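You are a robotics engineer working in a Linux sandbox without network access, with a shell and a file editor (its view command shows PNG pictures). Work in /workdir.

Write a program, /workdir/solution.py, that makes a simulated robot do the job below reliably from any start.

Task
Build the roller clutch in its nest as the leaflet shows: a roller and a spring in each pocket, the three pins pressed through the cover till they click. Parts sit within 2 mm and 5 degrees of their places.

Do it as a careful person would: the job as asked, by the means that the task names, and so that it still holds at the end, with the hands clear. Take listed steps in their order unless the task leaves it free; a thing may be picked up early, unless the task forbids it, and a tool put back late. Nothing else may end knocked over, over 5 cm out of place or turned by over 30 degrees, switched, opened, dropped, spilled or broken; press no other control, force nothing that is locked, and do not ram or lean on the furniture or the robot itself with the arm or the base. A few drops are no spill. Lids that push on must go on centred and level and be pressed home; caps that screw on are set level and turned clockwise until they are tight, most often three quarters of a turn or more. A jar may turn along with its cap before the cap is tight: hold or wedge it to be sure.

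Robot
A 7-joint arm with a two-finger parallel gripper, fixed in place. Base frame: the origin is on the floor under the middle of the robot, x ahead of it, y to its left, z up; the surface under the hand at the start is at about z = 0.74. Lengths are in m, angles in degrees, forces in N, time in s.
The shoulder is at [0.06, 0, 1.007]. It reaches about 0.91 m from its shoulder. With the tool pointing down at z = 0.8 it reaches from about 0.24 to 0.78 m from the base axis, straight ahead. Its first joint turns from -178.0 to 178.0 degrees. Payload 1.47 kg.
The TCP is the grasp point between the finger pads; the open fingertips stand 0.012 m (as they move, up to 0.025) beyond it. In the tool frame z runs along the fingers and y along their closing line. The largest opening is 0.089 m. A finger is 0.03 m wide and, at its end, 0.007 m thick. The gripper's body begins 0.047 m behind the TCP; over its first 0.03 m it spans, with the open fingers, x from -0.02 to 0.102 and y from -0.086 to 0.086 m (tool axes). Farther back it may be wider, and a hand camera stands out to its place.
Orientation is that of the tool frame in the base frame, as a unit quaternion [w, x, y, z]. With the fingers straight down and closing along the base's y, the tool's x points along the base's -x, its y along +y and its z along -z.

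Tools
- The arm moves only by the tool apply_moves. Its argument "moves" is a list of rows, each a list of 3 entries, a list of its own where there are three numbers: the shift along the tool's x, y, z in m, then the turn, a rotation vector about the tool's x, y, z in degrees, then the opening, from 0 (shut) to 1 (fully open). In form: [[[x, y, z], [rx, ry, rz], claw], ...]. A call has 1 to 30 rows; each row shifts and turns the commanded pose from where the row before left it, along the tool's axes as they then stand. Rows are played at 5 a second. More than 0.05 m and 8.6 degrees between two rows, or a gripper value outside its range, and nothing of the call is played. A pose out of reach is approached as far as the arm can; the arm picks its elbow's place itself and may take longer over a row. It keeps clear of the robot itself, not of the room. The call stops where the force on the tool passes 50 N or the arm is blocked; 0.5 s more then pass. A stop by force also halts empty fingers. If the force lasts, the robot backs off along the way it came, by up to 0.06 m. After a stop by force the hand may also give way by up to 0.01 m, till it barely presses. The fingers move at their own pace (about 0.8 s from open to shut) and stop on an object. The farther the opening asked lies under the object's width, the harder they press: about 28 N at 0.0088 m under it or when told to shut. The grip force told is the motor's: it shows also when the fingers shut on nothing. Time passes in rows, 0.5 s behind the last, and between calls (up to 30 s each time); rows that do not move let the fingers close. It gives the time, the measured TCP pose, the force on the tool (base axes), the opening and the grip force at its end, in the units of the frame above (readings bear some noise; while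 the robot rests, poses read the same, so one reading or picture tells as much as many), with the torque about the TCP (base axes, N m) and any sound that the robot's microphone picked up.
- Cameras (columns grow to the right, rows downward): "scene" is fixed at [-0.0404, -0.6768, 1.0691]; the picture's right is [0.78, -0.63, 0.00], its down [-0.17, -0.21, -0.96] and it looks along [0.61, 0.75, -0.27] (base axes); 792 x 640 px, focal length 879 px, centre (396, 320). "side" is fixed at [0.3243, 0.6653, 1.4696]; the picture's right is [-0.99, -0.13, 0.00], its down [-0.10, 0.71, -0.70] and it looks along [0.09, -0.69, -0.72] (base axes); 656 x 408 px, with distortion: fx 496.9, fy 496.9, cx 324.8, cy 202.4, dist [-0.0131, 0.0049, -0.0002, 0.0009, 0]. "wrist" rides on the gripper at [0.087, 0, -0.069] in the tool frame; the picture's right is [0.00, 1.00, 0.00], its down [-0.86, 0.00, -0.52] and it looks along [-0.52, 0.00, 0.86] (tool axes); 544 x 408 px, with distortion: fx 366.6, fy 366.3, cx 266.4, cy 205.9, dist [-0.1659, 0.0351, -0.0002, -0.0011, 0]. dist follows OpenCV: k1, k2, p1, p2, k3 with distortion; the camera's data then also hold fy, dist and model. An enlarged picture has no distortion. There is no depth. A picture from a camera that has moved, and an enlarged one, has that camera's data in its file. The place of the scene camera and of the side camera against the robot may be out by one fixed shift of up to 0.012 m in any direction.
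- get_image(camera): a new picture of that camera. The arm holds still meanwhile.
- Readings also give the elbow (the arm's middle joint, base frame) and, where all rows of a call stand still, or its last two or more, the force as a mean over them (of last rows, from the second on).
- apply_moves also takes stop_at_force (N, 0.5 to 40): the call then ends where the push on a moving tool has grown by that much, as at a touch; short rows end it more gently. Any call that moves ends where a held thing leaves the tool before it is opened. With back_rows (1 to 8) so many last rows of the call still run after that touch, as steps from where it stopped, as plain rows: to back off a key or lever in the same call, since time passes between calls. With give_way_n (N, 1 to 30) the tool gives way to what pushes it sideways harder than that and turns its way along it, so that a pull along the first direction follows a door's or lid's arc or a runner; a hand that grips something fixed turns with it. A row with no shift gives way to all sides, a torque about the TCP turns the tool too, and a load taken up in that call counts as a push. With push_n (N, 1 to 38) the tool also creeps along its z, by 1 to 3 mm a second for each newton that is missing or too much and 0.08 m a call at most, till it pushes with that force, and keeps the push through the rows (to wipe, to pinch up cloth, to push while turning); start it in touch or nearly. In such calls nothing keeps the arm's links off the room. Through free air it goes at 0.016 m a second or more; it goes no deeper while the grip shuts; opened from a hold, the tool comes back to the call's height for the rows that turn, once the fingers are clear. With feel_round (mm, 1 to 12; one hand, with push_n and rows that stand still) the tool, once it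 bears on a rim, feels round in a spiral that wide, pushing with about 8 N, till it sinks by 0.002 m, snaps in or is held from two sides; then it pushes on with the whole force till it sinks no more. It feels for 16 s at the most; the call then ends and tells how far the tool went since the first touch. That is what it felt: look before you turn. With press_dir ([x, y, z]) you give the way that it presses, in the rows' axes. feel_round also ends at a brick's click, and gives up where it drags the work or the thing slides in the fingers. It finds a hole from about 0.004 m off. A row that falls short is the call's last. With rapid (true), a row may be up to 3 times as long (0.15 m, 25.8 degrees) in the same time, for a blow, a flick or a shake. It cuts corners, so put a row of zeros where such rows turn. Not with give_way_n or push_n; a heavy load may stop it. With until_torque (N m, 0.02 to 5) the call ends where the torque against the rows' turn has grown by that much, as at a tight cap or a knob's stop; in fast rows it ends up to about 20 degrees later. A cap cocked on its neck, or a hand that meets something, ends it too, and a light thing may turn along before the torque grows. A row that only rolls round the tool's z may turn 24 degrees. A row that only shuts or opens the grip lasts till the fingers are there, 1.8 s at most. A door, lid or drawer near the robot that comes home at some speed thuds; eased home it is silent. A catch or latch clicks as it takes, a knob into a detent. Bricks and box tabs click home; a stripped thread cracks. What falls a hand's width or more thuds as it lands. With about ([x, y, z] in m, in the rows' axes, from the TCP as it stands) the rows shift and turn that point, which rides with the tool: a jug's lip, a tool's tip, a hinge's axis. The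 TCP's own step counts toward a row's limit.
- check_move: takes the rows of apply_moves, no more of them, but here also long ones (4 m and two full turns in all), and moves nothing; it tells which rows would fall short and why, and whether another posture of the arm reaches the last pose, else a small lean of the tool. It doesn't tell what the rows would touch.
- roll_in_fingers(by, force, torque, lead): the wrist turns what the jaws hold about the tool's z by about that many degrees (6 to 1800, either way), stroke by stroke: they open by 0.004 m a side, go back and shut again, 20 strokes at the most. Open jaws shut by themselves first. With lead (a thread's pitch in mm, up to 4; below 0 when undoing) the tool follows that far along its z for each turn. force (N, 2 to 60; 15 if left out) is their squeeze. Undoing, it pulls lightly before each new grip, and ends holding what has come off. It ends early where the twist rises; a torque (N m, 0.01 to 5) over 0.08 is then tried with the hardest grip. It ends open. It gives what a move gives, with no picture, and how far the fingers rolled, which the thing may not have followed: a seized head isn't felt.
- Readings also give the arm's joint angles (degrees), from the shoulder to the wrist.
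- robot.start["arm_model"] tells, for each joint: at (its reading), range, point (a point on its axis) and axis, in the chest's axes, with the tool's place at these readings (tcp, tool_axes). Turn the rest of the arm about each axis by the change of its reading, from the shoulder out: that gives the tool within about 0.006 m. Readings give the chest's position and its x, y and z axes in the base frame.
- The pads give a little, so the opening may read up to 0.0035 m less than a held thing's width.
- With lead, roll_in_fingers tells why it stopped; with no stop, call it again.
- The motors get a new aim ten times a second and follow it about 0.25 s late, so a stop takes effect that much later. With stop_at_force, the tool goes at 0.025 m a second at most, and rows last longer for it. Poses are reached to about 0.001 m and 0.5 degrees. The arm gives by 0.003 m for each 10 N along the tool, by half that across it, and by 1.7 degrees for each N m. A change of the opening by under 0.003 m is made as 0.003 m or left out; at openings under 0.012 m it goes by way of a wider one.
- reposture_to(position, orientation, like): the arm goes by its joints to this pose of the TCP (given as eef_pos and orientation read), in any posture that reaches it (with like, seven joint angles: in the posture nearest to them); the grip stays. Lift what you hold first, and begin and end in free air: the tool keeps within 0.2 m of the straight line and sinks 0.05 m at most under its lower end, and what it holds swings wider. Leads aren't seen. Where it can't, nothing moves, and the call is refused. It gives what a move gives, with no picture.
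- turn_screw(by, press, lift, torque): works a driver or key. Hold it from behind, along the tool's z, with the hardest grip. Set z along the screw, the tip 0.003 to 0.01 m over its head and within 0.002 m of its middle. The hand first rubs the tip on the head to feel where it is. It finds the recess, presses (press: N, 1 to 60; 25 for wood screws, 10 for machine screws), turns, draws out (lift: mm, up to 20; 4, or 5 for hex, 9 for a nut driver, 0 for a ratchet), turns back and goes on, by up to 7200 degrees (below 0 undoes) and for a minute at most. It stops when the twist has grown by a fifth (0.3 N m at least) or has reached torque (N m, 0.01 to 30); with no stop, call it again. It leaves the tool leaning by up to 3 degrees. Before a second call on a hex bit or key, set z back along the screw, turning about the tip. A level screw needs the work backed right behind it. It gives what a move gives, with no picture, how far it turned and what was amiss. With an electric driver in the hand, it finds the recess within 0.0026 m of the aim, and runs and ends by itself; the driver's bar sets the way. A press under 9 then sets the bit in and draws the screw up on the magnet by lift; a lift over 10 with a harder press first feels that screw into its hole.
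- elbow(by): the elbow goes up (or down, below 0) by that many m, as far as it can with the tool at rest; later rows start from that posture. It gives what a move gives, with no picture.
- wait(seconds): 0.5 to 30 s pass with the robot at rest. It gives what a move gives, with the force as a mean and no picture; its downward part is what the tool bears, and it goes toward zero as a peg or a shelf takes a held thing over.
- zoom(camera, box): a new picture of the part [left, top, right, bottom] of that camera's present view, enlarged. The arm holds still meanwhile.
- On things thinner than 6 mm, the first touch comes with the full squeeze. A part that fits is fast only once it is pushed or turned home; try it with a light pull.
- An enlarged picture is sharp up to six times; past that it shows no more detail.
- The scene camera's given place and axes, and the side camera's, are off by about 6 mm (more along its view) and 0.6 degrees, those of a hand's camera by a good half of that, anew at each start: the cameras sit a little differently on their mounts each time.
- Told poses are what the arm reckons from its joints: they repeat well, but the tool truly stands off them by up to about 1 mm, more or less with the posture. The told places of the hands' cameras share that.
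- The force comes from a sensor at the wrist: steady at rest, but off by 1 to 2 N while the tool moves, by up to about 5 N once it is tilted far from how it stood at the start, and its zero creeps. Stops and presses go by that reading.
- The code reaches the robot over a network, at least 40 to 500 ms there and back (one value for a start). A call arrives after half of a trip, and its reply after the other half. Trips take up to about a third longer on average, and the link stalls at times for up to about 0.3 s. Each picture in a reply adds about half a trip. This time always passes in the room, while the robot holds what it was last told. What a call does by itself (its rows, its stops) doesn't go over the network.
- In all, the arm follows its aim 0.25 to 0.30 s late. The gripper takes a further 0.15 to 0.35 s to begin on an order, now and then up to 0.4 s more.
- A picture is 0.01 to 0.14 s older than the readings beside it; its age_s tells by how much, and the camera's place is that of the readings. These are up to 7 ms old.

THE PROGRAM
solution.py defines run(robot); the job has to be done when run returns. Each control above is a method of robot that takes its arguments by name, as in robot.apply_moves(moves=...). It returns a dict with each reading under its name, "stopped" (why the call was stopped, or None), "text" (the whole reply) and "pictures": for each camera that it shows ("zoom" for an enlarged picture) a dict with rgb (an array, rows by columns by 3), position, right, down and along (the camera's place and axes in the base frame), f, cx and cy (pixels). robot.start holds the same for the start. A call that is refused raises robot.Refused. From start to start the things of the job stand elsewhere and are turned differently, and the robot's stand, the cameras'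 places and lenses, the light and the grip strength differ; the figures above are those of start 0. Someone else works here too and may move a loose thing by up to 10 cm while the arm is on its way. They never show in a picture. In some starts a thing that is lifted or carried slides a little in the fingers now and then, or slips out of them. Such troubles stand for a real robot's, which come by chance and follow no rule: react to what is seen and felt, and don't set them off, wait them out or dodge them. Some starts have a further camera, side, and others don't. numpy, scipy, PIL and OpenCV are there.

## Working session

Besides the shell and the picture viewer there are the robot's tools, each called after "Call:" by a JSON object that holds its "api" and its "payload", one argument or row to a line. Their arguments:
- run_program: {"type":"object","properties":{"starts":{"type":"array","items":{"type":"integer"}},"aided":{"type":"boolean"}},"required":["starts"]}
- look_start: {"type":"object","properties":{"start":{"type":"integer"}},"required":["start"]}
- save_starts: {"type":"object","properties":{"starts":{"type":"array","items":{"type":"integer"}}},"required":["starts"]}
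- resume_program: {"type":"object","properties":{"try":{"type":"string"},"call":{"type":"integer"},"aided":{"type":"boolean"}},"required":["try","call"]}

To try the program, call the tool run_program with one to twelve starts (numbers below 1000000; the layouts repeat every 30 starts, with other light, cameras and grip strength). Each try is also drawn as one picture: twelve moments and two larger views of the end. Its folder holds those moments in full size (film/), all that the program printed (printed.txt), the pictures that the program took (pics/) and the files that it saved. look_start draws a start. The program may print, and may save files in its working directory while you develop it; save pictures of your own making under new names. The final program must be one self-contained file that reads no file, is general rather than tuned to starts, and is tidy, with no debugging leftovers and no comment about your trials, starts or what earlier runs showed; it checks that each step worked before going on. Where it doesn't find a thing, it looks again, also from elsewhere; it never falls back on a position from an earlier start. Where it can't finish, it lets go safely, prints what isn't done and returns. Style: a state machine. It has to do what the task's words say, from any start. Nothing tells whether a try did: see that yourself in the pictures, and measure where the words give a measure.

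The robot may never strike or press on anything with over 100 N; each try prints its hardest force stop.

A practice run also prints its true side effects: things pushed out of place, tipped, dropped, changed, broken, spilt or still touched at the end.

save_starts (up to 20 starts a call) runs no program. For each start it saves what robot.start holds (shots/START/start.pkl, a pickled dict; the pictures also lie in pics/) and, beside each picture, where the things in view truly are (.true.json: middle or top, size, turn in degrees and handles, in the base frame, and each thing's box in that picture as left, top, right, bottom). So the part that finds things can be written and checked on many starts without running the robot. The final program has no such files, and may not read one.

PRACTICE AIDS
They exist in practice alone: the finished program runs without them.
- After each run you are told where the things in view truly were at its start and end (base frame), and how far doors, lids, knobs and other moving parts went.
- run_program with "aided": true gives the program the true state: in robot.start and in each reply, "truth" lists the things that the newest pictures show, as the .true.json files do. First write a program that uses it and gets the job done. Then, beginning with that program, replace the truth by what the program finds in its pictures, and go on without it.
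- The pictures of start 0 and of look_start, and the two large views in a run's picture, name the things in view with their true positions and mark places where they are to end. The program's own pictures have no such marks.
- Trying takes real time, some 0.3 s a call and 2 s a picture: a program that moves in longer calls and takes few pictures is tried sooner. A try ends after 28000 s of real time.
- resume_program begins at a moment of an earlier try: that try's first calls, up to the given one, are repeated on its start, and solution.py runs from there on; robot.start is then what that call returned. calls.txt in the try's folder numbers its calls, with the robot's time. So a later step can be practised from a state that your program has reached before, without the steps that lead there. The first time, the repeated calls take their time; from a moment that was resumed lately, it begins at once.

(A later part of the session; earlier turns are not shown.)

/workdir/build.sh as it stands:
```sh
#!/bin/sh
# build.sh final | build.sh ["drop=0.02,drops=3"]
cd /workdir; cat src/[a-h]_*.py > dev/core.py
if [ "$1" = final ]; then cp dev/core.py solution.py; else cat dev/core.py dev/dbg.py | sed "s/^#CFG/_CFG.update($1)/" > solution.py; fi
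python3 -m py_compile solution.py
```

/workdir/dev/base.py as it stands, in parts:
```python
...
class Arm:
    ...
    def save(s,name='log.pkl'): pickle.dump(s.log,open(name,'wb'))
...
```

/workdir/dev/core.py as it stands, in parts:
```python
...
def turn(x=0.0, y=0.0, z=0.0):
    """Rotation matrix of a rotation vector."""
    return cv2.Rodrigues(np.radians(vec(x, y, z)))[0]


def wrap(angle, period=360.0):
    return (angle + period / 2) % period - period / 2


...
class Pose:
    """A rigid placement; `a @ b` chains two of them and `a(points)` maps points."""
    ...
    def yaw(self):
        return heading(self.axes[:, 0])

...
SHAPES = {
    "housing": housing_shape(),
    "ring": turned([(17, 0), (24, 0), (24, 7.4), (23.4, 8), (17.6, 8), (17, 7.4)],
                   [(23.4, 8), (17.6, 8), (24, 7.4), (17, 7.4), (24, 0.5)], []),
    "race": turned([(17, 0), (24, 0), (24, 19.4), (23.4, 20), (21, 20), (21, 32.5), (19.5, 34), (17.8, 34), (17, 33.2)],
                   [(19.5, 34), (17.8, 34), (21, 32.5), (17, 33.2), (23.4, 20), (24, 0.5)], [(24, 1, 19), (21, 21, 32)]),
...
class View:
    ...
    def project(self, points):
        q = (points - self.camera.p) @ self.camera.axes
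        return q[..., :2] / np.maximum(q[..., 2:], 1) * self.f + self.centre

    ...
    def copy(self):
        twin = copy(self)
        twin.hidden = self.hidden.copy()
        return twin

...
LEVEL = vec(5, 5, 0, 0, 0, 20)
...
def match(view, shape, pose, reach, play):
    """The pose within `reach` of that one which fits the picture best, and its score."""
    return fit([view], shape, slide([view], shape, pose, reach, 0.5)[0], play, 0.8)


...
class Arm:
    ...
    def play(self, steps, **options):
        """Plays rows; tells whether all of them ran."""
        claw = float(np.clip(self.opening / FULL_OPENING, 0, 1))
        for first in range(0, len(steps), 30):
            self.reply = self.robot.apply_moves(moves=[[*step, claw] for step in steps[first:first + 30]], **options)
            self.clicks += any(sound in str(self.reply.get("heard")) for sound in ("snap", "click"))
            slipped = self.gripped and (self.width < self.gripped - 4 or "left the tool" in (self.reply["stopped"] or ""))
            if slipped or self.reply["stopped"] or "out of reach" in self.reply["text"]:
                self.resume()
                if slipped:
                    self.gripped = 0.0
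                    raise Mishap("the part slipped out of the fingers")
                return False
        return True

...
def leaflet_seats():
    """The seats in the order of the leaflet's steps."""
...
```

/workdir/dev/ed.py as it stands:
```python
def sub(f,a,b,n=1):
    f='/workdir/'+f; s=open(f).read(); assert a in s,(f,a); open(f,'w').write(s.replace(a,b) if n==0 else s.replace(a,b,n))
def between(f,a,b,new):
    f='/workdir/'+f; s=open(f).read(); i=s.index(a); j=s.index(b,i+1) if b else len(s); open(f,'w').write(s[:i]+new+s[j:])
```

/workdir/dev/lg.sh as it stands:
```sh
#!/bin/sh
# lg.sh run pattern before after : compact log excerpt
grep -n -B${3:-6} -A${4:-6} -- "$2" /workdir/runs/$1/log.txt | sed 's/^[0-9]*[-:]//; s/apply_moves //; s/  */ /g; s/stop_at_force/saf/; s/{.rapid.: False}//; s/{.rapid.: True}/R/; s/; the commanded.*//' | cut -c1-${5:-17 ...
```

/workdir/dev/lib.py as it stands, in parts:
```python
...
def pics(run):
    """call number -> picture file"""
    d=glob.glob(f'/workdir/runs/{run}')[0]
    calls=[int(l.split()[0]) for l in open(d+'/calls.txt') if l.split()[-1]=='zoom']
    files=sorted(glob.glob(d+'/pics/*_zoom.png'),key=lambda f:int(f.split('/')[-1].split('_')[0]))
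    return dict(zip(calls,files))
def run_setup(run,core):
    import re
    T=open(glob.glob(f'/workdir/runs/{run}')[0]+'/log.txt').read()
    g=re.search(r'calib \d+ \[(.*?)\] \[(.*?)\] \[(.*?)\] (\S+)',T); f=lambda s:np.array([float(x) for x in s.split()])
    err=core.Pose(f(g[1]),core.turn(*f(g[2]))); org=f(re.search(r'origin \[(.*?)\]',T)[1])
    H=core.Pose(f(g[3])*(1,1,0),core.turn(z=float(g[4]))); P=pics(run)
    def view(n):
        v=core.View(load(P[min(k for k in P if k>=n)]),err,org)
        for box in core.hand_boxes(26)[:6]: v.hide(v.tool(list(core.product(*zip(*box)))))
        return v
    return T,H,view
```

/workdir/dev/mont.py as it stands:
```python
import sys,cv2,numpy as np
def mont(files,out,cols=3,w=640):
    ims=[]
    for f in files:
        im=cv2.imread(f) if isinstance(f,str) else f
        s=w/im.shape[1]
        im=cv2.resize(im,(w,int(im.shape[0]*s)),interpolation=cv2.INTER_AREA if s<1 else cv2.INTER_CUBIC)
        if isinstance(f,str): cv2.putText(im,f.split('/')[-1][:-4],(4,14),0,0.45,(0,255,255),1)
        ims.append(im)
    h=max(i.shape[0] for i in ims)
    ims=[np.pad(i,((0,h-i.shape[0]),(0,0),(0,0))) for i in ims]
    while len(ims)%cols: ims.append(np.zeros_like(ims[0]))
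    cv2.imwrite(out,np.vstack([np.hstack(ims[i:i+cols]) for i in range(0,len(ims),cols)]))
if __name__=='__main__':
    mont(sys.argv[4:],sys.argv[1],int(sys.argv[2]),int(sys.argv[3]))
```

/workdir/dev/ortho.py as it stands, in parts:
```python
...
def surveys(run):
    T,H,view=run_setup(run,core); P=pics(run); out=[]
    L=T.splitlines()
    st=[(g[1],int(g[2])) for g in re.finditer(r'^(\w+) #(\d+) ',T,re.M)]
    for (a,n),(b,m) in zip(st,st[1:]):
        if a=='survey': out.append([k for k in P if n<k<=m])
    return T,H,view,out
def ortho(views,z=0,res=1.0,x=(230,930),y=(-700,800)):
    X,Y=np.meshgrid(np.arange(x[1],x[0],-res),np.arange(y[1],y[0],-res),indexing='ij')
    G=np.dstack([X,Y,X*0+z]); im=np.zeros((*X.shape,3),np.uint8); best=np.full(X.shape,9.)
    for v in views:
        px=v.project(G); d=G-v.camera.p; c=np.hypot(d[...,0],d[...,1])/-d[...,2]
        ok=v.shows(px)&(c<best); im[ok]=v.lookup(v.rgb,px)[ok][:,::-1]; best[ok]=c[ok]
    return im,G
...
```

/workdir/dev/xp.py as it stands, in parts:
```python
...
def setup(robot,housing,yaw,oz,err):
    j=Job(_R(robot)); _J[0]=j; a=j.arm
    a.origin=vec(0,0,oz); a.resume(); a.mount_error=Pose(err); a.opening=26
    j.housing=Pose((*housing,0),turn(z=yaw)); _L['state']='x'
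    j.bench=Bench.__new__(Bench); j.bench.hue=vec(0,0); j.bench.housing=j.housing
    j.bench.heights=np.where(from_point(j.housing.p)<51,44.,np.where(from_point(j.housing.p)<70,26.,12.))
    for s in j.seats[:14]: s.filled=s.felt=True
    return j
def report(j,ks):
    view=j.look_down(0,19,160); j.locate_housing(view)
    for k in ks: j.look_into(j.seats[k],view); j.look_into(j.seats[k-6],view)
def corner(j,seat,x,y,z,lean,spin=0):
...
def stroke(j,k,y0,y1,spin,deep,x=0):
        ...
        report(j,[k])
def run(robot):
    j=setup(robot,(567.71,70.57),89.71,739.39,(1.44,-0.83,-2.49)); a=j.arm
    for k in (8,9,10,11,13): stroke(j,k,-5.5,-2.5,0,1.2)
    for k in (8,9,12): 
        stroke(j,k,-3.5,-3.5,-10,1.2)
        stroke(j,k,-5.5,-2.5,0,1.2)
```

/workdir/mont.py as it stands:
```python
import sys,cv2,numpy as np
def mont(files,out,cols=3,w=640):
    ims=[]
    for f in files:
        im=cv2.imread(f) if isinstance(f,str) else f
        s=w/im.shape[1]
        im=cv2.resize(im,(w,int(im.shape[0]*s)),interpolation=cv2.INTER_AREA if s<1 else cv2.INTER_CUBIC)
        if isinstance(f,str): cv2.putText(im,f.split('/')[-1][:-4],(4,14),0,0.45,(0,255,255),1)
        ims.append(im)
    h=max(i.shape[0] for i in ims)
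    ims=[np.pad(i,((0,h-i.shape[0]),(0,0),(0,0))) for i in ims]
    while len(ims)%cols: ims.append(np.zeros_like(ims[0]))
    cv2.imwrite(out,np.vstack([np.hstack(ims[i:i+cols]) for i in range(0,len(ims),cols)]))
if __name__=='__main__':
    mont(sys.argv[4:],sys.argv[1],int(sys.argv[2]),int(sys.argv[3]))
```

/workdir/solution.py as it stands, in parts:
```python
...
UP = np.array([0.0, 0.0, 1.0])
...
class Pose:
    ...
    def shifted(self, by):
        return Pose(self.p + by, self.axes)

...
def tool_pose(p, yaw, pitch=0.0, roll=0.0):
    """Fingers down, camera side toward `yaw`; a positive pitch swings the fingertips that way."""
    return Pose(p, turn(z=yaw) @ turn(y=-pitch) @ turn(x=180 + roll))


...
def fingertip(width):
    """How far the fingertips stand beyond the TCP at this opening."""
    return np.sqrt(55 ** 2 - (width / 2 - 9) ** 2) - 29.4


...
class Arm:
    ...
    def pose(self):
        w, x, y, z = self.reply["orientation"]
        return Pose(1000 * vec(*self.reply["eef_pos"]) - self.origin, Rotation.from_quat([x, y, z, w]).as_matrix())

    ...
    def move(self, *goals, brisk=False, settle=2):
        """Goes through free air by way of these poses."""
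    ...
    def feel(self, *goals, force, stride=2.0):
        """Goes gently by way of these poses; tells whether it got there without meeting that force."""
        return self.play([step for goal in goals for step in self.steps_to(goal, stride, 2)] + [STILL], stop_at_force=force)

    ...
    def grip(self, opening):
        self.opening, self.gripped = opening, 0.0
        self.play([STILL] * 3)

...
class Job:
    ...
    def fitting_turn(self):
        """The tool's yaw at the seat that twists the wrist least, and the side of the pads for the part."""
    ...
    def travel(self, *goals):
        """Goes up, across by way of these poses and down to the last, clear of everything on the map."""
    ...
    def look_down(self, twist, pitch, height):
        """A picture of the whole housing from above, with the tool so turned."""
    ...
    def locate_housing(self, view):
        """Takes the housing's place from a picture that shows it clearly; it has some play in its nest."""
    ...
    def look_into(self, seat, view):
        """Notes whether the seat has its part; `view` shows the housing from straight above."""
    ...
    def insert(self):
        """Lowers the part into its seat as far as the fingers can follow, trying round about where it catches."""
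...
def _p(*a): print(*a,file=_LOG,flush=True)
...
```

```bash
cd /workdir && python3 dev/sum.py 018_start17; dev/lg.sh 018_start17 'insert #[0-9]* \(roller6\|spring12\)' 3 14 130 | sed 's/J\[.*\]//' | head -90
```

```text
== 018_start17 cpu 226 MB 331 done 18 clock 1387.6
  
  !race1#99 pick the fingers closed to 0.0 mm, not on the race [shift race1 p20] [unseen race1#174] [spring12 0.,0. slant] [spring12 PROUD 7.7] 
  !spring12#407 press the top of the spring is 7.7 mm off its height [stray spring [600. -35. 48.7] y145 t79 s0.44] [unseen spring12#481] 
  !spring12#481 approach the spring is not where it was seen [stray spring [600.7 -34.6 47.3] y147 t73 s0.52] [shift spring12 p0] 
  !spring12#563 pick the fingers closed to 0.0 mm, not on the spring [stray spring [600.2 -35. 48.5] y150 t84 s0.60] [spring12 0.,0. slant] [spring12 PROUD 10.2] 
  !spring12#661 press the top of the spring is 10.2 mm off its height [stray spring [539.9 -20.2 48.1] y151 t86 s0.34] [shift spring13 p0] x2 [erect spring13 p63] [shift pin15 p10] 
  t -0.3 0.1 -0.5 -0.6 9.4 0.2 | yaw -0.3(1) -2.4(-4) -0.1(-0) -1.0(-1) -1.1(-0) -0.1(-0) -0.1(-39) | snaps 3
 #271 t417.4 n17  p[599.9 -49.1 94.7] e[-0.2 0.4 -0.1] w12.2 F[-0.3, -0.5, -0.1]  
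 housing [567.25 -29.63] yaw89.67 z0.3 s0.67
 held exp[-7.64 0. 38.83] dfoot[ 1.31 -0.32 -1.17] dmid[ 1.34 -0.22 -1.17] rot[ 0.61 -0.17 -0.01] s0.58 true[ 0.5 -0.5 -0.9] t1
insert #273 roller6
 #274 t419.3 n3  p[600.6 -49.1 86. ] e[ 0.4 -0.3 0.7] w12.2 F[-0.1, -0.6, 0.0]  
 #275 t422.9 n14 {'saf': 4} p[600.3 -48.9 69.5] e[ 0.1 -0. -0.7] w12.2 F[0.0, -0.4, -0.2]  
 #276 t424.6 n3 p[600.4 -48.9 69.6] e[ 0.2 -0. -0.6] w18.9 F[-0.1, -0.4, 0.1]  
 #277 t425.7 n2  p[600. -48.7 92.2] e[-0.3 0.2 -0.1] w18.9 F[-0.1, -0.4, -0.1]  
 reached 30.7 offset [0. 0.] slant 0
check #277 roller6
 #278 t427.6 n6 R p[515.3 0.5 109.8] e[-0.4 0. -0.3] w25.9 F[0.2, -0.4, 0.1]  
 housing [567.29 -30.19] yaw89.61 z0.2 s0.68
 seat roller6 1 d[0.6 9.5 0. ] y0.0 s0.52 true[0.7 5.7 1.5] y-19 t28
approach #280 roller7
 #281 t430.5 n7 R p[398.1 81.6 73.2] e[ 0.7 -0.2 -0.5] w25.9 F[-0.1, -0.5, -0.2]  
 #283 t433.0 n7 R p[441.3 89.5 59.2] e[-0.1 -0. 0. ] w25.9 F[-0.1, -0.2, -0.1]  
 inspect roller [465.1 93.9 9.8] y-0 t0 s0.73 foot 0.3 moved [0.5 0.2 0.5] true[466. 94. 9.] y-171.0 t0
 grasp fit [472.45 95.16 38.72] tw-3 pitch0.0 c0.01 o22
-
 #389 t608.0 n26  p[605.3 -40.5 95.1] e[-0.4 -0.5 0.3] w9.0 F[-0.2, -0.3, 0.0]  
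 housing [567.05 -29.89] yaw89.67 z0.0 s0.70
 held exp[-7.29 -0. 38.8 ] dfoot[ 0.51 -0.23 -0.26] dmid[ 0.59 -0.17 -0.26] rot[ 0.36 -0.47 -0.93] s0.64 true[-0.5 -0.5 -0.5] t0
insert #391 spring12
 #392 t610.0 n3  p[605.6 -39.7 85.1] e[ 0.2 -0.2 -0.2] w9.0 F[0.0, -0.4, 0.3]  
 #393 t612.3 n8  p[600.1 -49.4 82.8] e[ 0.5 -0.1 0. ] w9.0 F[-0.2, -0.3, 0.3]  
 #394 t619.0 n30 {'saf': 12} p[604.9 -42. 81.4] e[-0.5 -2.5 2.9] w9.0 F[-1.0, 1.3, 5.7]  
 #395 t620.6 n4 {'saf': 12} p[606. -40.2 81.3] e[ 0.6 -0.7 2.8] w9.0 F[-0.3, 0.6, 5.8]  
 #396 t622.0 n9 {'saf': 4} p[605.9 -40.5 81.6] e[ 0.5 -1. 11.5] w9.0 F[0.0, 0.1, 1.9]  stopped in row
 #397 t623.3 n3 p[606.2 -39.9 81.3] e[0.2 0.5 1.2] w9.0 F[-0.4, -0.2, 4.0]  
 #398 t624.6 n3 p[605.9 -39.8 81.3] e[-0. 0.7 2.7] w9.0 F[0.2, -0.6, 4.8]  
 #399 t626.0 n3 p[606.5 -39.9 80.9] e[0.5 0.7 3.8] w9.0 F[0.1, -0.6, 6.1]  
 #400 t627.4 n3 p[607. -39.4 80.2] e[1.3 1.2 4.6] w9.0 F[0.1, -0.3, 8.3]  
 #401 t628.7 n3 p[607.2 -39.5 79.7] e[1.5 1.2 5.6] w9.0 F[0.1, 0.5, 9.0]  
 #402 t630.0 n3 p[607.4 -39.6 79.1] e[1.6 1. 6.5] w9.0 F[-0.3, -0.2, 10.6]  
 #403 t631.3 n3 p[607.8 -39.9 78.6] e[2.1 0.7 7.5] w9.0 F[-0.7, -0.3, 11.7]  
 #404 t632.6 n3 p[608. -40. 78.1] e[2.5 0.5 8.5] w9.0 F[0.0, -0.8, 12.7]  
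 #405 t634.1 n3 p[608.1 -40.1 77.5] e[2.7 0.5 9.4] w9.0 F[-0.6, -0.9, 13.9]  
-
 #639 t942.0 n16  p[605.7 -41.4 94.8] e[ 0.2 0. -0.2] w9.0 F[-0.1, 0.5, 0.6]  
 housing [566.76 -30.45] yaw88.86 z0.2 s0.73
 held exp[-7.64 -0.03 38.98] dfoot[ 0.77 -0.03 -0.38] dmid[ 0.93 -0.09 -0.37] rot[-0.37 -0.94 -0.27] s0.62 true[ 0.8 -0.1 -1. ] t1
insert #641 spring12
 #642 t943.9 n3  p[605.7 -42.4 89.8] e[ 0.6 -1.6 4.3] w9.0 F[-1.2, -1.6, 5.9]  
 #643 t946.2 n8  p[599.9 -54.4 84.1] e[ 0.7 -3.8 1.2] w9.0 F[-2.8, -3.5, 9.0]  
 #644 t953.0 n30 {'saf': 12} p[602.8 -46.6 78.8] e[-2.3 -5.8 0.2] w9.0 F[-2.9, -6.6, 6.9]  
 #645 t954.9 n6 {'saf': 12} p[604.5 -43. 78.3] e[-0.6 -2.2 -0.3] w9.0 F[-3.4, -7.8, 7.8]  
 #646 t956.3 n9 {'saf': 4} p[604.2 -44.3 78.6] e[-0.9 -3.5 8.6] w9.0 F[-1.5, -1.6, 2.0]  stopped in
 #647 t957.6 n3 p[604.7 -44.5 78.5] e[ 0.6 -0.1 1.4] w9.0 F[-2.0, -1.7, 4.4]  
 #648 t958.9 n3 p[605. -44.6 78.3] e[ 1. -0.1 2.7] w9.0 F[-2.8, -1.9, 6.3]  
 #649 t960.2 n3 p[605. -44.6 78.2] e[ 1.3 -0.1 4.1] w9.0 F[-2.9, -2.2, 8.9]  
 #650 t961.6 n3 p[605. -44.7 78.2] e[ 1.7 -0. 5.6] w9.0 F[-3.7, -2.1, 10.7]  
 #651 t962.9 n3 p[605. -44.7 78.1] e[2.2 0.2 7. ] w9.0 F[-4.1, -1.6, 13.6]  
 #652 t964.2 n3 p[605. -44.8 78.1] e[2.7 0.1 8.5] w9.0 F[-4.8, -1.6, 15.1]  
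 #653 t965.5 n3 p[605. -44.9 78. ] e[3.4 0.1 9.9] w9.0 F[-4.0, -1.2, 16.0]  
 #654 t966.8 n3 p[605.5 -45. 77.5] e[ 4.4 0.1 10.9] w9.0 F[-4.7, -1.3, 17.9]  
 #655 t968.1 n3 p[605.4 -45. 77. ] e[ 4.9 0.1 11.9] w9.0 F[-3.9, -1.8, 19.6]  
```

```bash
cd /workdir && grep -E 'origin|  calib' runs/018_start17/log.txt; python3 - <<'E'
import sys; sys.path.insert(0,'dev')
from ed import *
between('dev/xp.py','def run(robot):',None,'''def run(robot):
    j=setup(robot,(567.25,-29.63),89.67,OZ,ERR); a=j.arm
    for s in j.seats[7:]: s.filled=False
    a.opening=0
    for w in (9,12.7,19): a.grip(w)
    a.move(a.aim.shifted(22*UP))
    view=j.look_down(0,19,160); j.locate_housing(view); j.look_into(j.seats[6],view)
''')
import re
T=open('runs/018_start17/log.txt').read()
oz=re.search(r'origin \[.* (\S+)\]',T)[1]; err=','.join(re.findall(r'  calib \d+ \[(.*?)\]',T)[-1].split())
sub('dev/xp.py','OZ',oz); sub('dev/xp.py','ERR',f'({err})')
E
./build.sh >/dev/null; cat dev/xp.py >> solution.py; tail -7 solution.py
```

```text
  calib 7 [ 0.16 -4.71  3.38] [-0.19  0.01  0.  ] [567.24 -30.24  -0.14] 89.6338591372202
  calib 7 [ 0.13 -4.86  3.37] [-0.24  0.02  0.01] [567.25 -30.23  -0.15] 89.63133849337348
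  origin [  0.     0.   739.69]
def run(robot):
    j=setup(robot,(567.25,-29.63),89.67,739.69,(0.13,-4.86,3.37)); a=j.arm
    for s in j.seats[7:]: s.filled=False
    a.opening=0
    for w in (9,12.7,19): a.grip(w)
    a.move(a.aim.shifted(22*UP))
    view=j.look_down(0,19,160); j.locate_housing(view); j.look_into(j.seats[6],view)
```

Call:
{"api": "resume_program", "payload": {
  "try": "018_start17",
  "call": 275,
  "aided": true
}}

```text
start 17: the program ran to its end; ended at 432 s after 7 calls; force stops 0; side effects: none; picture: runs/021_start17/film.png
truly, at the start (base frame, m): clutch roller middle [0.511, 0.065, 0.749], turned -65.0 degrees; accordion spring middle [0.696, 0.158, 0.749], turned 42.0 degrees; clutch roller middle [0.676, 0.26, 0.749], turned 116.0 degrees; accordion spring middle [0.703, 0.078, 0.749], turned -52.0 degrees; clutch roller middle [0.749, 0.041, 0.749], turned -122.0 degrees; accordion spring middle [0.489, 0.286, 0.749], turned 157.0 degrees; clutch roller middle [0.338, 0.154, 0.749], turned -66.0 degrees; accordion spring middle [0.738, 0.138, 0.749], turned 65.0 degrees; clutch roller middle [0.65, 0.06, 0.749], turned 109.0 degrees; accordion spring middle [0.437, 0.109, 0.749], turned -4.0 degrees; clutch roller middle [0.466, 0.094, 0.749], turned -171.0 degrees; accordion spring middle [0.439, -0.055, 0.749], turned 28.0 degrees; bronze thrust ring middle [0.701, -0.016, 0.744], turned 79.0 degrees; inner race middle [0.376, -0.066, 0.757], turned -51.0 degrees; clutch cover middle [0.704, -0.128, 0.748], turned 16.0 degrees; locking pin middle [0.519, -0.164, 0.752], turned -156.0 degrees
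truly, at the end (base frame, m): clutch roller middle [0.542, -0.015, 0.773], turned -112.0 degrees; accordion spring middle [0.696, 0.158, 0.749], turned 42.0 degrees; clutch roller middle [0.567, -0.06, 0.773], turned -169.0 degrees; accordion spring middle [0.703, 0.078, 0.749], turned -52.0 degrees; clutch roller middle [0.541, -0.045, 0.773], turned -169.0 degrees; accordion spring middle [0.489, 0.286, 0.749], turned 157.0 degrees; clutch roller middle [0.568, 0.0, 0.773], turned 168.0 degrees; accordion spring middle [0.738, 0.138, 0.749], turned 65.0 degrees; clutch roller middle [0.594, -0.045, 0.773], turned 70.0 degrees; accordion spring middle [0.437, 0.109, 0.749], turned -4.0 degrees; clutch roller middle [0.466, 0.094, 0.749], turned -171.0 degrees; accordion spring middle [0.439, -0.055, 0.749], turned 28.0 degrees; bronze thrust ring middle [0.568, -0.03, 0.76], turned 123.0 degrees; inner race middle [0.568, -0.03, 0.781], turned 25.0 degrees; clutch cover middle [0.704, -0.128, 0.748], turned 16.0 degrees; locking pin middle [0.519, -0.164, 0.752], turned -156.0 degrees
```

```bash
cd /workdir && sed 's/apply_moves //; s/  */ /g; s/J\[.*\]//' runs/021_start17/log.txt | cut -c1-130
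```

```text
 #1 t424.2 n3 p[600.4 -49. 69.8] e[0. 0. 0.] w12.2 F[-0.1, -0.3, -0.1]  
 #2 t426.0 n3 p[600.4 -49. 69.8] e[0. 0. 0.] w12.5 F[-0.1, -0.4, 0.0]  
 #3 t427.8 n3 p[600.4 -49. 69.8] e[0. 0. 0.] w18.2 F[-0.1, -0.3, -0.2]  
 #4 t429.1 n3 {'rapid': False} p[600.4 -48.9 92.2] e[0. 0.1 0.4] w18.2 F[-0.1, -0.4, -0.2]  
 #5 t431.0 n6 {'rapid': True} p[506.7 -26. 110.1] e[-1. 0.2 -0. ] w25.6 F[0.0, -0.5, 0.0]  
 housing [567.92 -30.27] yaw89.55 z0.0 s0.68
 seat roller6 1 d[0. 0.4 0. ] y-0.0 s0.77 true[-0.4 0.5 -0.5] y-20 t0
```

```bash
cd /workdir && python3 - <<'E'
import sys; sys.path.insert(0,'dev')
from ed import *
sub('dev/xp.py',"for k in ks: j.look_into(j.seats[k],view); j.look_into(j.seats[k-6],view)","for k in ks: j.look_into(j.seats[k],view)")
between('dev/xp.py','def run(robot):',None,'''def brush(j,k):
    a=j.arm; seat=j.seat=j.seats[k]; a.grip(0); yaw,side=j.fitting_turn()
    def at(y,z): return tool_pose((j.housing@seat.pose)((8,y,20+z+fingertip(0))),yaw)
    j.travel(at(25,25)); a.move(at(25,3)); a.feel(at(25,-3),force=2,stride=0.5)
    z=a.pose.p[2]-at(25,0).p[2]; _p('  touch',z)
    a.move(at(25,z-0.6)); a.feel(at(7,z-0.6),force=8,stride=1); a.move(at(7,25))
    report(j,[k])
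def run(robot):
    j=setup(robot,(567.25,-29.63),89.67,739.69,(0.13,-4.86,3.37)); a=j.arm
    for s in j.seats[7:]: s.filled=False
    report(j,[2,3,4,5,6])
    brush(j,6)
    for k,to in ((2,8),(3,5),(4,3)):
        stroke(j,k,1,to,0,1.2)
        for _ in range(2):
            stroke(j,k,min(j.seats[k].along+1.5,8),1,0,1.2)
''')
E
./build.sh >/dev/null; cat dev/xp.py >> solution.py
```

```text
(no output)
```

Call:
{"api": "resume_program", "payload": {
  "try": "018_start17",
  "call": 279,
  "aided": true
}}

```text
start 17: the program ran to its end; ended at 591 s after 107 calls; force stops 0; side effects: none; picture: runs/022_start17/film.png
truly, at the start (base frame, m): clutch roller middle [0.511, 0.065, 0.749], turned -65.0 degrees; accordion spring middle [0.696, 0.158, 0.749], turned 42.0 degrees; clutch roller middle [0.676, 0.26, 0.749], turned 116.0 degrees; accordion spring middle [0.703, 0.078, 0.749], turned -52.0 degrees; clutch roller middle [0.749, 0.041, 0.749], turned -122.0 degrees; accordion spring middle [0.489, 0.286, 0.749], turned 157.0 degrees; clutch roller middle [0.338, 0.154, 0.749], turned -66.0 degrees; accordion spring middle [0.738, 0.138, 0.749], turned 65.0 degrees; clutch roller middle [0.65, 0.06, 0.749], turned 109.0 degrees; accordion spring middle [0.437, 0.109, 0.749], turned -4.0 degrees; clutch roller middle [0.466, 0.094, 0.749], turned -171.0 degrees; accordion spring middle [0.439, -0.055, 0.749], turned 28.0 degrees; bronze thrust ring middle [0.701, -0.016, 0.744], turned 79.0 degrees; inner race middle [0.376, -0.066, 0.757], turned -51.0 degrees; clutch cover middle [0.704, -0.128, 0.748], turned 16.0 degrees; locking pin middle [0.519, -0.164, 0.752], turned -156.0 degrees
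truly, at the end (base frame, m): clutch roller middle [0.542, -0.017, 0.773], turned -112.0 degrees; accordion spring middle [0.696, 0.158, 0.749], turned 42.0 degrees; clutch roller middle [0.567, -0.06, 0.773], turned -169.0 degrees; accordion spring middle [0.703, 0.078, 0.749], turned -52.0 degrees; clutch roller middle [0.541, -0.045, 0.773], turned -169.0 degrees; accordion spring middle [0.489, 0.286, 0.749], turned 157.0 degrees; clutch roller middle [0.567, 0.0, 0.773], turned 169.0 degrees; accordion spring middle [0.738, 0.138, 0.749], turned 65.0 degrees; clutch roller middle [0.594, -0.046, 0.773], turned 70.0 degrees; accordion spring middle [0.437, 0.109, 0.749], turned -4.0 degrees; clutch roller middle [0.466, 0.094, 0.749], turned -171.0 degrees; accordion spring middle [0.439, -0.055, 0.749], turned 28.0 degrees; bronze thrust ring middle [0.568, -0.03, 0.76], turned 123.0 degrees; inner race middle [0.568, -0.031, 0.781], turned 24.0 degrees; clutch cover middle [0.704, -0.128, 0.748], turned 16.0 degrees; locking pin middle [0.519, -0.164, 0.752], turned -156.0 degrees
```

```bash
cd /workdir && grep -E "touch|seat|force': 8" runs/022_start17/log.txt | sed 's/apply_moves //; s/  */ /g; s/J\[.*\]//' | cut -c1-130
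```

```text
 seat roller2 1 d[-0.4 -0.2 0. ] y-0.0 s0.74 true[-0.2 0.3 -0.5] y-42 t0
 seat roller3 1 d[0.3 0.1 0. ] y-0.0 s0.74 true[-0.2 0.2 -0.5] y-22 t0
 seat roller4 1 d[ 0.6 -0.5 0. ] y0.0 s0.80 true[ 0.5 -0.5 -0.5] y-19 t0
 seat roller5 1 d[-0.1 -0.6 0. ] y0.0 s0.77 true[-0.6 -0.9 -0.5] y41 t0
 seat roller6 1 d[0.6 9.4 0. ] y0.0 s0.54 true[0. 5.3 1.5] y-19 t28
 touch -0.3486398650021556
 #13 t443.8 n20 {'stop_at_force': 8} p[610.4 -32.6 68.7] e[ 5.7 11. 0.8] w0.0 F[-0.3, -0.9, 0.9]  stopped in row 11: the force on 
 seat roller6 1 d[ 0.1 -0. 0. ] y-0.0 s0.79 true[ 0. -0.5 -0.5] y-20 t0
 touch 2 1 8 0 18.8
 #23 t461.1 n16 {'stop_at_force': 8} p[561.6 5.8 71.4] e[ 1.3 -0.1 1.3] w0.0 F[1.7, 0.1, 3.4]  
 seat roller2 1 d[-0.3 4.8 0. ] y-0.0 s0.73 true[-0.3 5.3 -0.5] y-42 t0
 touch 2 6.279540012291818 1 0 18.9
 #33 t478.5 n12 {'stop_at_force': 8} p[566.1 5.3 71.2] e[-1.3 -0.6 1. ] w0.0 F[-2.7, 0.2, 5.9]  
 seat roller2 1 d[-0.9 0.7 0. ] y-0.0 s0.78 true[-1.2 1.2 -0.5] y-42 t0
 touch 2 2.173748736757375 1 0 18.8
 #43 t494.1 n5 {'stop_at_force': 8} p[566.4 5.8 71.2] e[-0.9 0.1 1.1] w0.0 F[-2.1, -0.7, 5.7]  
 seat roller2 1 d[-0.5 1.1 0. ] y-0.0 s0.73 true[-0.1 1.3 -0.5] y-41 t0
 touch 3 1 5 0 18.7
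 #53 t510.5 n10 {'stop_at_force': 8} p[535.7 -16.4 71.4] e[ 1.2 -0. 1.4] w0.0 F[0.3, 0.8, 3.7]  
 seat roller3 1 d[-0.7 4.2 0. ] y0.0 s0.76 true[-0.5 4.6 -0.5] y-21 t0
 touch 3 5.693969449348856 1 0 19.0
 #63 t526.6 n11 {'stop_at_force': 8} p[536.3 -14.1 71.4] e[-0.3 -1.3 1.1] w0.0 F[-1.2, -1.8, 4.8]  
 seat roller3 1 d[-0.9 1.2 0. ] y0.0 s0.76 true[-0.9 1. -0.5] y-22 t0
 touch 3 2.675844303626434 1 0 18.7
 #73 t541.8 n6 {'stop_at_force': 8} p[535.7 -14.5 71.2] e[-0.7 -1.8 1.2] w0.0 F[-2.3, -1.0, 5.2]  
 seat roller3 1 d[-1.3 1.9 0. ] y0.0 s0.75 true[-1.3 1.8 -0.5] y-22 t0
 touch 4 1 3 0 18.8
 #83 t557.1 n6 {'stop_at_force': 8} p[537.6 -48.8 71.3] e[-0.6 1.8 1.2] w0.0 F[-1.8, 0.6, 5.1]  
 seat roller4 1 d[0.4 0. 0. ] y0.0 s0.80 true[ 0.5 -0.3 -0.5] y-19 t0
 touch 4 1.5124587095524475 1 0 18.8
 #93 t571.8 n3 {'stop_at_force': 8} p[537.5 -48.9 71.2] e[ 0.3 -0.2 1.1] w0.0 F[-0.4, 0.4, 4.4]  
 seat roller4 1 d[ 0.5 -0.1 0. ] y0.0 s0.80 true[ 0.3 -0.4 -0.5] y-19 t0
 touch 4 1.4316441711590642 1 0 18.8
 #103 t586.5 n3 {'stop_at_force': 8} p[537.5 -49.1 71.2] e[ 0.4 -0.3 1.1] w0.0 F[-0.9, 0.4, 4.1]  
 seat roller4 1 d[ 0.6 -0.1 0. ] y0.0 s0.80 true[ 0.4 -0.4 -0.5] y-19 t0
```

```bash
cd /workdir && python3 dev/sum.py 018_start1 | head -14 | cut -c1-600; dev/lg.sh 018_start1 'pick #[0-9]* race' 3 9 150 | sed 's/J\[.*\]//' | head -40; grep -n 'race' runs/018_start1/log.txt | grep -E 'MISSED|inspect|wider' | cut -c1-150| head; grep -n '^survey' runs/018_start1/log.txt
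```

```text
== 018_start1 cpu 436 MB 330 done 1 clock 863.7
  [slid ring0#78 x-2.3 z0.0 r-1 s0.49 true[-1.3 0.6 -0.6] t0] 
  !race1#98 carry the part slipped [MISSED race [ 591 -154 24 ] r275 y-77 0 t90] [unseen race1#158] 
  !race1#158 approach the race cannot be grasped where it is [MISSED race [ 591 -154 24 ] r276 y-77 0 t90] [unseen race1#221] [MISSED race [ 591 -154 24 ] r276 y-77 0 t90] x4 [unseen race1#445] [MISSED race [ 591 -154 24 ] r276 y-77 0 t90] [unseen race1#506] [MISSED race [ 591 -154 24 ] r276 y-77 0 t90] 
  t | yaw | snaps 0
== 018_start11 cpu 78 MB 311 done 18 clock 894.8
  [unwind] [shift roller6 p10] [shift roller7 p10] [shift spring8 p40] [unwind] 
  !cover14#376 pick the fingers closed to 0.0 mm, not on the cover [erect pin17 p-9] 
  t -0.3 -0.4 -0.4 0.6 1. 0.4 | yaw -0.1(-0) 0.9(3) 1.1(2) -0.9(-0) 0.2(-0) 0.5(-0) -0.1(-37) | snaps 3
== 018_start12 cpu 68 MB 317 done 18 clock 845.9
  [shift roller3 p30] 
  !roller3#150 set_down the part slipped [stray roller [539.1 229.7 42.1] y61 t83 s0.30] [shift roller4 p10] [shift roller7 p0] [erect roller7 p63] [shift spring8 p10] [shift spring10 p20] [spring10 0.,0. slant] [shift spring12 p20] 
  t -0.4 0. 1.6 1.1 -0.1 -0.1 | yaw 0.2(0) 2.9(3) 0.1(0) -0.3(0) -0.0(0) 0.2(0) -0.5(-38) | snaps 3
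== 018_start14 cpu 47 MB 322 done 18 clock 777.2
 #94 t128.5 n3 R p[438.2 -6.7 99.2] e[ 0.1 0.2 -0. ] w25.7 F[0.6, -0.8, 0.0]  
 inspect race [457.7 -6.5 17.8] y0 t0 s0.69 foot 0.8 moved [-0.2 0.3 -0.1] true[459. -7. 17.] y65.0 t0
 grasp fit [457.73 -6.54 46.77] tw1 pitch0.0 c0.00 o52
pick #95 race1
 #96 t131.0 n5 R p[457.1 -7. 61.1] e[-0.6 -0.5 0.2] w51.6 F[-0.3, -0.4, 0.0]  
 #97 t133.5 n9 {'saf': 4} p[457.8 -6.3 46.7] e[ 0. 0.2 -0.1] w51.6 F[-0.2, -0.5, -0.6]  
 #98 t135.4 n3 p[457.6 -6.3 46.6] e[-0.2 0.2 -0.2] w42.0 F[-0.1, -0.4, -0.2]  
carry #98 race1
 #99 t137.9 n12  p[567.4 120.9 103.3] e[0.5 0.6 0.7] w18.7 F[-0.1, -0.2, -0.1]  stopped in row 10: the held thing left th
!! carry Mishap('the part slipped out of the fingers')
recover #99 race1
 #100 t139.6 n3 p[567.3 120.6 103.2] e[-0.1 -0.3 -0.1] w26.9 F[-0.3, -0.2, 0.1]  
 #101 t140.8 n2 p[566.6 120.7 150.2] e[-0.9 -0.2 0.2] w26.9 F[0.1, -0.8, -0.3]  
69:  inspect race [457.7  -6.5  17.8] y0 t0 s0.69 foot 0.8 moved [-0.2  0.3 -0.1] true[459.  -7.  17.] y65.0 t0
109:  MISSED race [ 591. -154.   24.] r275 y-77.0 t90
113:  inspect race [715.3  -8.5  35.3] y-165 t90 s0.31 foot 11.3 moved [ 4.3  6.2 -0.5] 
114:  wider race [721.3  -1.2  34.1] y-180 t90 s0.37 foot 10.1 moved [10.3 13.5 -1.7] 
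147:  MISSED race [ 591. -154.   24.] r276 y-77.0 t90
151:  inspect race [ 719.9 -153.7   24.6] y-1 t91 s0.22 foot 0.6 moved [ 0.2 -6.3  2.2] 
152:  wider race [ 718.1 -131.6   22.5] y0 t92 s0.21 foot -1.5 moved [-1.7 15.8  0.2] 
177:  MISSED race [ 591. -154.   24.] r276 y-77.0 t90
202:  MISSED race [ 591. -154.   24.] r276 y-77.0 t90
227:  MISSED race [ 591. -154.   24.] r276 y-77.0 t90
17:survey #21 ring0
85:survey #103 race1
122:survey #165 race1
153:survey #225 race1
178:survey #280 race1
203:survey #335 race1
228:survey #390 race1
258:survey #449 race1
290:survey #510 race1
```

```bash
cd /workdir && cat dev/ortho.py dev/e7.py dev/lib.py
```

```text
import sys,re; sys.path.insert(0,'/workdir/dev')
import core; from core import *; from lib import *
def surveys(run):
    T,H,view=run_setup(run,core); P=pics(run); out=[]
    L=T.splitlines()
    st=[(g[1],int(g[2])) for g in re.finditer(r'^(\w+) #(\d+) ',T,re.M)]
    for (a,n),(b,m) in zip(st,st[1:]):
        if a=='survey': out.append([k for k in P if n<k<=m])
    return T,H,view,out
def ortho(views,z=0,res=1.0,x=(230,930),y=(-700,800)):
    X,Y=np.meshgrid(np.arange(x[1],x[0],-res),np.arange(y[1],y[0],-res),indexing='ij')
    G=np.dstack([X,Y,X*0+z]); im=np.zeros((*X.shape,3),np.uint8); best=np.full(X.shape,9.)
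    for v in views:
        px=v.project(G); d=G-v.camera.p; c=np.hypot(d[...,0],d[...,1])/-d[...,2]
        ok=v.shows(px)&(c<best); im[ok]=v.lookup(v.rgb,px)[ok][:,::-1]; best[ok]=c[ok]
    return im,G
if __name__=='__main__':
    ims=[]
    for run in sys.argv[1:]:
        T,H,view,S=surveys(run); V=[view(n) for n in S[0]]
        y=(H.p[1]-620,H.p[1]+560)
        im,G=ortho(V,res=1.6,y=y); b=Bench(H,V); b.learn(V)
        larger=[]
        for kind in('ring','race','cover'):
            f=find_large(V,kind,grown(shrunk(b.bare,8),SHAPES[kind].radius+22)&(from_point(H.p)>70)&b.zone)
            if f and f.score>.33: larger.append(f)
        b.settle(larger)
        h=b.heights[cell_of(G)]; hm=cv2.applyColorMap(np.uint8(np.clip(h*3.2,0,255)),cv2.COLORMAP_JET); hm[h==0]=0
        ims.append(np.hstack([im,cv2.addWeighted(im,.5,hm,.5,0)]))
    cv2.imwrite('/workdir/pics/a.png',np.vstack(ims))
import sys,time; sys.path.insert(0,'/workdir/dev')
from ortho import *
d=lambda p:f'{p.kind[:2]}({p.middle[0]:.0f},{p.middle[1]:.0f},{p.middle[2]:.0f})t{p.pose.tilt:.0f}:{p.score*100:.0f}'
ims=[]
for a in sys.argv[1:]:
    run,k=(a.split(':')+['0'])[:2]; s=int(run.split('start')[1]); T,H,view,S=surveys(run); t0=time.time()
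    V=[view(n) for n in S[0]]; b=Bench(H,V); b.learn(V); k=int(k)
    if k: b.settle(find_large_parts(V,b,['cover','race','ring'],[])); V=[view(n) for n in S[k]]; b.learn(V)
    im,G=ortho(V,res=2,y=(H.p[1]-560,H.p[1]+480),x=(230,850))
    L=find_large_parts(V,b,['cover','race','ring'] if not k else ['cover'],[]); b.settle(L); t1=time.time(); P=L+find_small_parts(V,b,L)
    tr=truth(s); ok=lambda p:any(t[0]==p.kind and np.linalg.norm(t[1]-p.middle)<7 for t in tr)
    print(a,f'{t1-t0:.0f}+{time.time()-t1:.0f}s true:',*[f'{p.kind[:2]}{p.score*100:.0f}' for p in P if ok(p)],'\n   other:',*[d(p) for p in P if not ok(p) and p.score>0.22])
    if not k: print('   missed',*[(t[0],t[1]) for t in tr if not any(t[0]==p.kind and np.linalg.norm(t[1]-p.middle)<7 for p in P)])
    h=b.heights[cell_of(G)]; hm=cv2.applyColorMap(np.uint8(np.clip(h*3.2,0,255)),cv2.COLORMAP_JET); hm[h==0]=0
    ims.append(cv2.addWeighted(im,.8,hm,.35,0))
from mont import mont
mont(ims,f'/workdir/pics/m_{sys.argv[1][-2:]}.png',2,ims[0].shape[1])
import json,glob,cv2,numpy as np,pickle
def load(f):
    w=json.load(open(f[:-4]+'.json')); w['rgb']=cv2.imread(f)[...,::-1].copy(); return w
NAMES={'clutch roller':'roller','accordion spring':'spring','bronze thrust ring':'ring','inner race':'race','clutch cover':'cover','locking pin':'pin'}
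def truth(s):
    T={}
    for f in glob.glob(f'/workdir/shots/{s%30}/pics/*.true.json'):
        for t in json.load(open(f))['things']:
            if t['name'] in NAMES: T[tuple(t['centre'])]=(NAMES[t['name']],np.array(t['centre'])*1e3-[0,0,740],t['yaw'],t['tilt'])
    return list(T.values())
def draw(v,shape,pose,im=None,col=(0,0,255)):
    im=v.rgb[...,::-1].copy() if im is None else im
    for u in v.trace(shape,pose)[1]: cv2.circle(im,tuple(np.int32(u*16)),14,col,-1,cv2.LINE_AA,4)
    return im
np.set_printoptions(precision=2,suppress=True,linewidth=150)
def pics(run):
    """call number -> picture file"""
    d=glob.glob(f'/workdir/runs/{run}')[0]
    calls=[int(l.split()[0]) for l in open(d+'/calls.txt') if l.split()[-1]=='zoom']
    files=sorted(glob.glob(d+'/pics/*_zoom.png'),key=lambda f:int(f.split('/')[-1].split('_')[0]))
    return dict(zip(calls,files))
def run_setup(run,core):
    import re
    T=open(glob.glob(f'/workdir/runs/{run}')[0]+'/log.txt').read()
    g=re.search(r'calib \d+ \[(.*?)\] \[(.*?)\] \[(.*?)\] (\S+)',T); f=lambda s:np.array([float(x) for x in s.split()])
    err=core.Pose(f(g[1]),core.turn(*f(g[2]))); org=f(re.search(r'origin \[(.*?)\]',T)[1])
    H=core.Pose(f(g[3])*(1,1,0),core.turn(z=float(g[4]))); P=pics(run)
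    def view(n):
        v=core.View(load(P[min(k for k in P if k>=n)]),err,org)
        for box in core.hand_boxes(26)[:6]: v.hide(v.tool(list(core.product(*zip(*box)))))
        return v
    return T,H,view
```

```bash
cd /workdir && cat > dev/o1.py <<'E'
import sys,os; sys.path.insert(0,'/workdir/dev')
from ortho import *
run,k=sys.argv[1],int(sys.argv[2]); T,H,view,S=surveys(run); V=[view(n) for n in S[k]]
os.path.exists('/workdir/pics/a.png') and os.remove('/workdir/pics/a.png')
im,G=ortho(V,res=0.8,y=(H.p[1]-500,H.p[1]+380),x=(300,850)); cv2.imwrite('/workdir/pics/a.png',im)
E
python3 dev/o1.py 018_start1 1
```

```text
(no output)
```

View /workdir/pics/a.png

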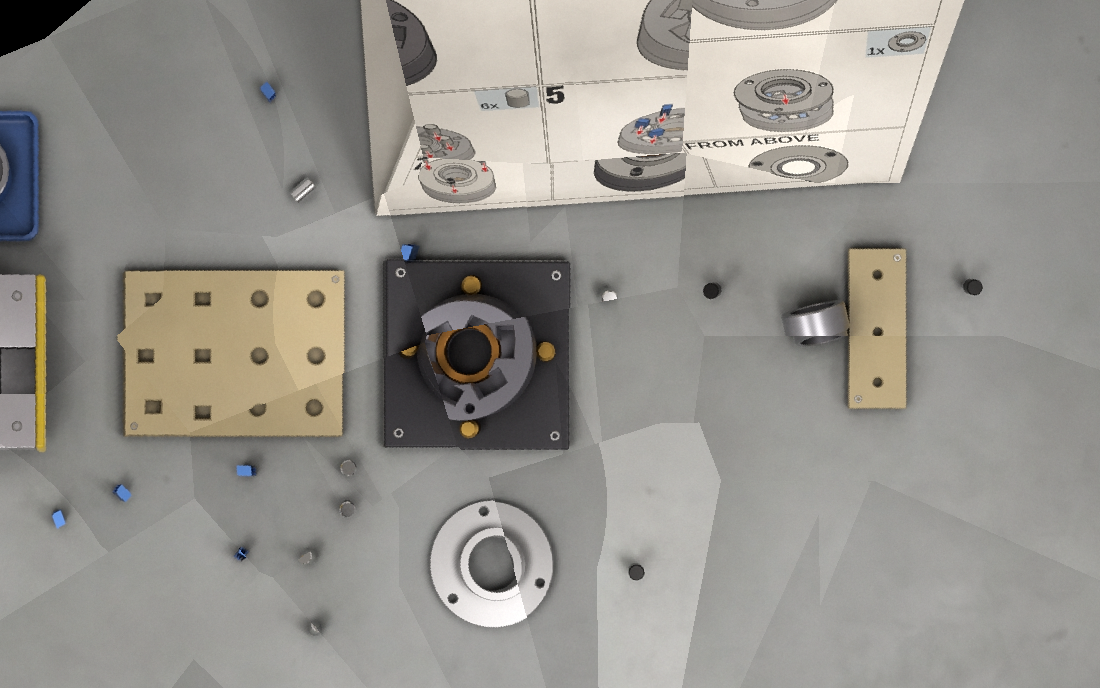

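```bash
cd /workdir && cat > dev/e12.py <<'E'
import sys,re,glob; sys.path.insert(0,'/workdir/dev')
import core; from core import *; from lib import *
def looks(run,kind):
    T,H,view=run_setup(run,core); n=0; P=sorted(pics(run))
    for l in T.splitlines():
        g=re.match(r'   #(\d+)',l)
        if g: n=int(g[1]); k=0
        g=re.match(r'  housing \[(.*?)\] yaw(\S+)',l)
        if g: H=Pose((*map(float,g[1].split()),0),turn(z=float(g[2])))
        g=re.match(r'  seat ([a-z]+)(\d+) (\d) .*true\[(.*?)\] y(\S+) t(\S+)',l)
        if l.startswith('  seat'): k+=1
        if g and g[1]==kind: yield view(n+1+k),H@leaflet_seats()[int(g[2])].pose,float(g[5]),float(g[6]),g[4]
if __name__=='__main__':
  R=[]
  for d in sorted(glob.glob('/workdir/runs/018*')):
    for v,place,y,t,_ in looks(d.split('/')[-1],'spring'):
        sh=SHAPES['spring end']; a=match(v,sh,place,1.5,LEVEL)
        b=max((match(v,sh,place@Pose(axes=turn(z=s)),1.5,LEVEL) for s in(0,-5,5,10,-10)),key=lambda t:t[1])
        c=max((match(v,sh,place@Pose(axes=turn(z=s)),1.5,LEVEL*(1,1,1,1,1,3)) for s in(0,-5,5)),key=lambda t:t[1])
        R.append((y,*[wrap(p.yaw-place.yaw) for p,_ in(a,b,c)],a[1],b[1]))
  R=np.array(R); np.save('/tmp/R.npy',R)
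  for y in np.unique(R[:,0]): r=R[R[:,0]==y]; print(y,len(r),'min',r[:,1:4].min(0),'max',r[:,1:4].max(0),r[:,4:].mean(0))
E
./build.sh; python3 dev/e12.py
```

```text
-5.0 4 min [-2.57 -7.1  -5.93] max [-2.49 -4.89 -3.35] [0.39 0.41]
-4.0 1 min [-2.38 -6.73 -4.67] max [-2.38 -6.73 -4.67] [0.39 0.39]
-3.0 1 min [-1.78 -5.58 -4.81] max [-1.78 -5.58 -4.81] [0.41 0.42]
-2.0 4 min [-4.58 -5.9  -6.32] max [-1.04 -2.58 -1.58] [0.36 0.38]
-1.0 10 min [-1.6  -3.39 -2.95] max [-0.58 -0.69 -1.14] [0.46 0.47]
-0.0 55 min [-1.65 -2.93 -2.33] max [0.5  1.24 0.97] [0.46 0.47]
1.0 11 min [-0.88 -3.06 -1.75] max [ 0.89 -0.09 -0.02] [0.42 0.43]
2.0 10 min [ 0.37 -2.26 -0.22] max [2.17 2.82 2.49] [0.48 0.48]
3.0 11 min [0.72 0.72 0.71] max [2.8  3.95 3.44] [0.49 0.49]
4.0 3 min [2.37 2.37 2.35] max [2.49 4.75 2.91] [0.45 0.45]
5.0 3 min [3.1  3.1  3.22] max [3.37 3.38 4.48] [0.45 0.45]
6.0 4 min [3.17 3.17 3.6 ] max [4.84 6.09 5.32] [0.48 0.49]
8.0 2 min [5.37 5.37 5.78] max [5.65 6.77 7.32] [0.44 0.44]
```

```bash
cd /workdir && cat > dev/e13.py <<'E'
from e12 import *
ims=[]
for d in ('018_start16','018_start12','018_start19','018_start11'):
    for v,place,y,t,_ in looks(d,'spring'):
        if y!=0: continue
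        p=match(v,SHAPES['spring end'],place,1.5,LEVEL*(1,1,1,1,1,0))[0]
        X,Y=np.meshgrid(np.arange(-8,8,.025),np.arange(7,-7,-.025)); px=v.project(p(np.dstack([X,Y,X*0+19]))).astype(np.float32)
        ims.append(cv2.remap(v.rgb[...,::-1].copy(),px,None,cv2.INTER_CUBIC).astype(float))
m=np.mean(ims,0); b=m[...,0]-m[...,2]; th=b>0.55*np.median(b[200:360,240:400])
for x in np.arange(-5,5.1,1): c=np.nonzero(th[:,int((x+8)/.025)])[0]; print(x,len(c) and (round(7-c[0]*.025,2),round(7-c[-1]*.025,2)))
for y in (-3,-1.5,0,1.5,3): c=np.nonzero(th[int((7-y)/.025)])[0]; print('y',y,round(c[0]*.025-8,2),round(c[-1]*.025-8,2))
cv2.imwrite('/workdir/pics/a.png',np.hstack([m,ims[3]])); print(len(ims))
E
python3 dev/e13.py
```

```text
-5.0 (np.float64(4.35), np.float64(-2.83))
-4.0 (np.float64(4.22), np.float64(-3.35))
-3.0 (np.float64(4.12), np.float64(-3.48))
-2.0 (np.float64(4.0), np.float64(-3.58))
-1.0 (np.float64(3.9), np.float64(-3.7))
0.0 (np.float64(3.78), np.float64(-3.8))
1.0 (np.float64(3.68), np.float64(-3.93))
2.0 (np.float64(3.55), np.float64(-4.03))
3.0 (np.float64(3.45), np.float64(-4.15))
4.0 (np.float64(3.32), np.float64(-4.28))
5.0 (np.float64(2.85), np.float64(-4.38))
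y -3 -4.45 5.33
y -1.5 -5.32 5.35
y 0 -5.32 5.35
y 1.5 -5.35 5.35
y 3 -5.32 4.58
29[ WARN:0@3.333] global loadsave.cpp:1063 imwrite_ Unsupported depth image for selected encoder is fallbacked to CV_8U.
```

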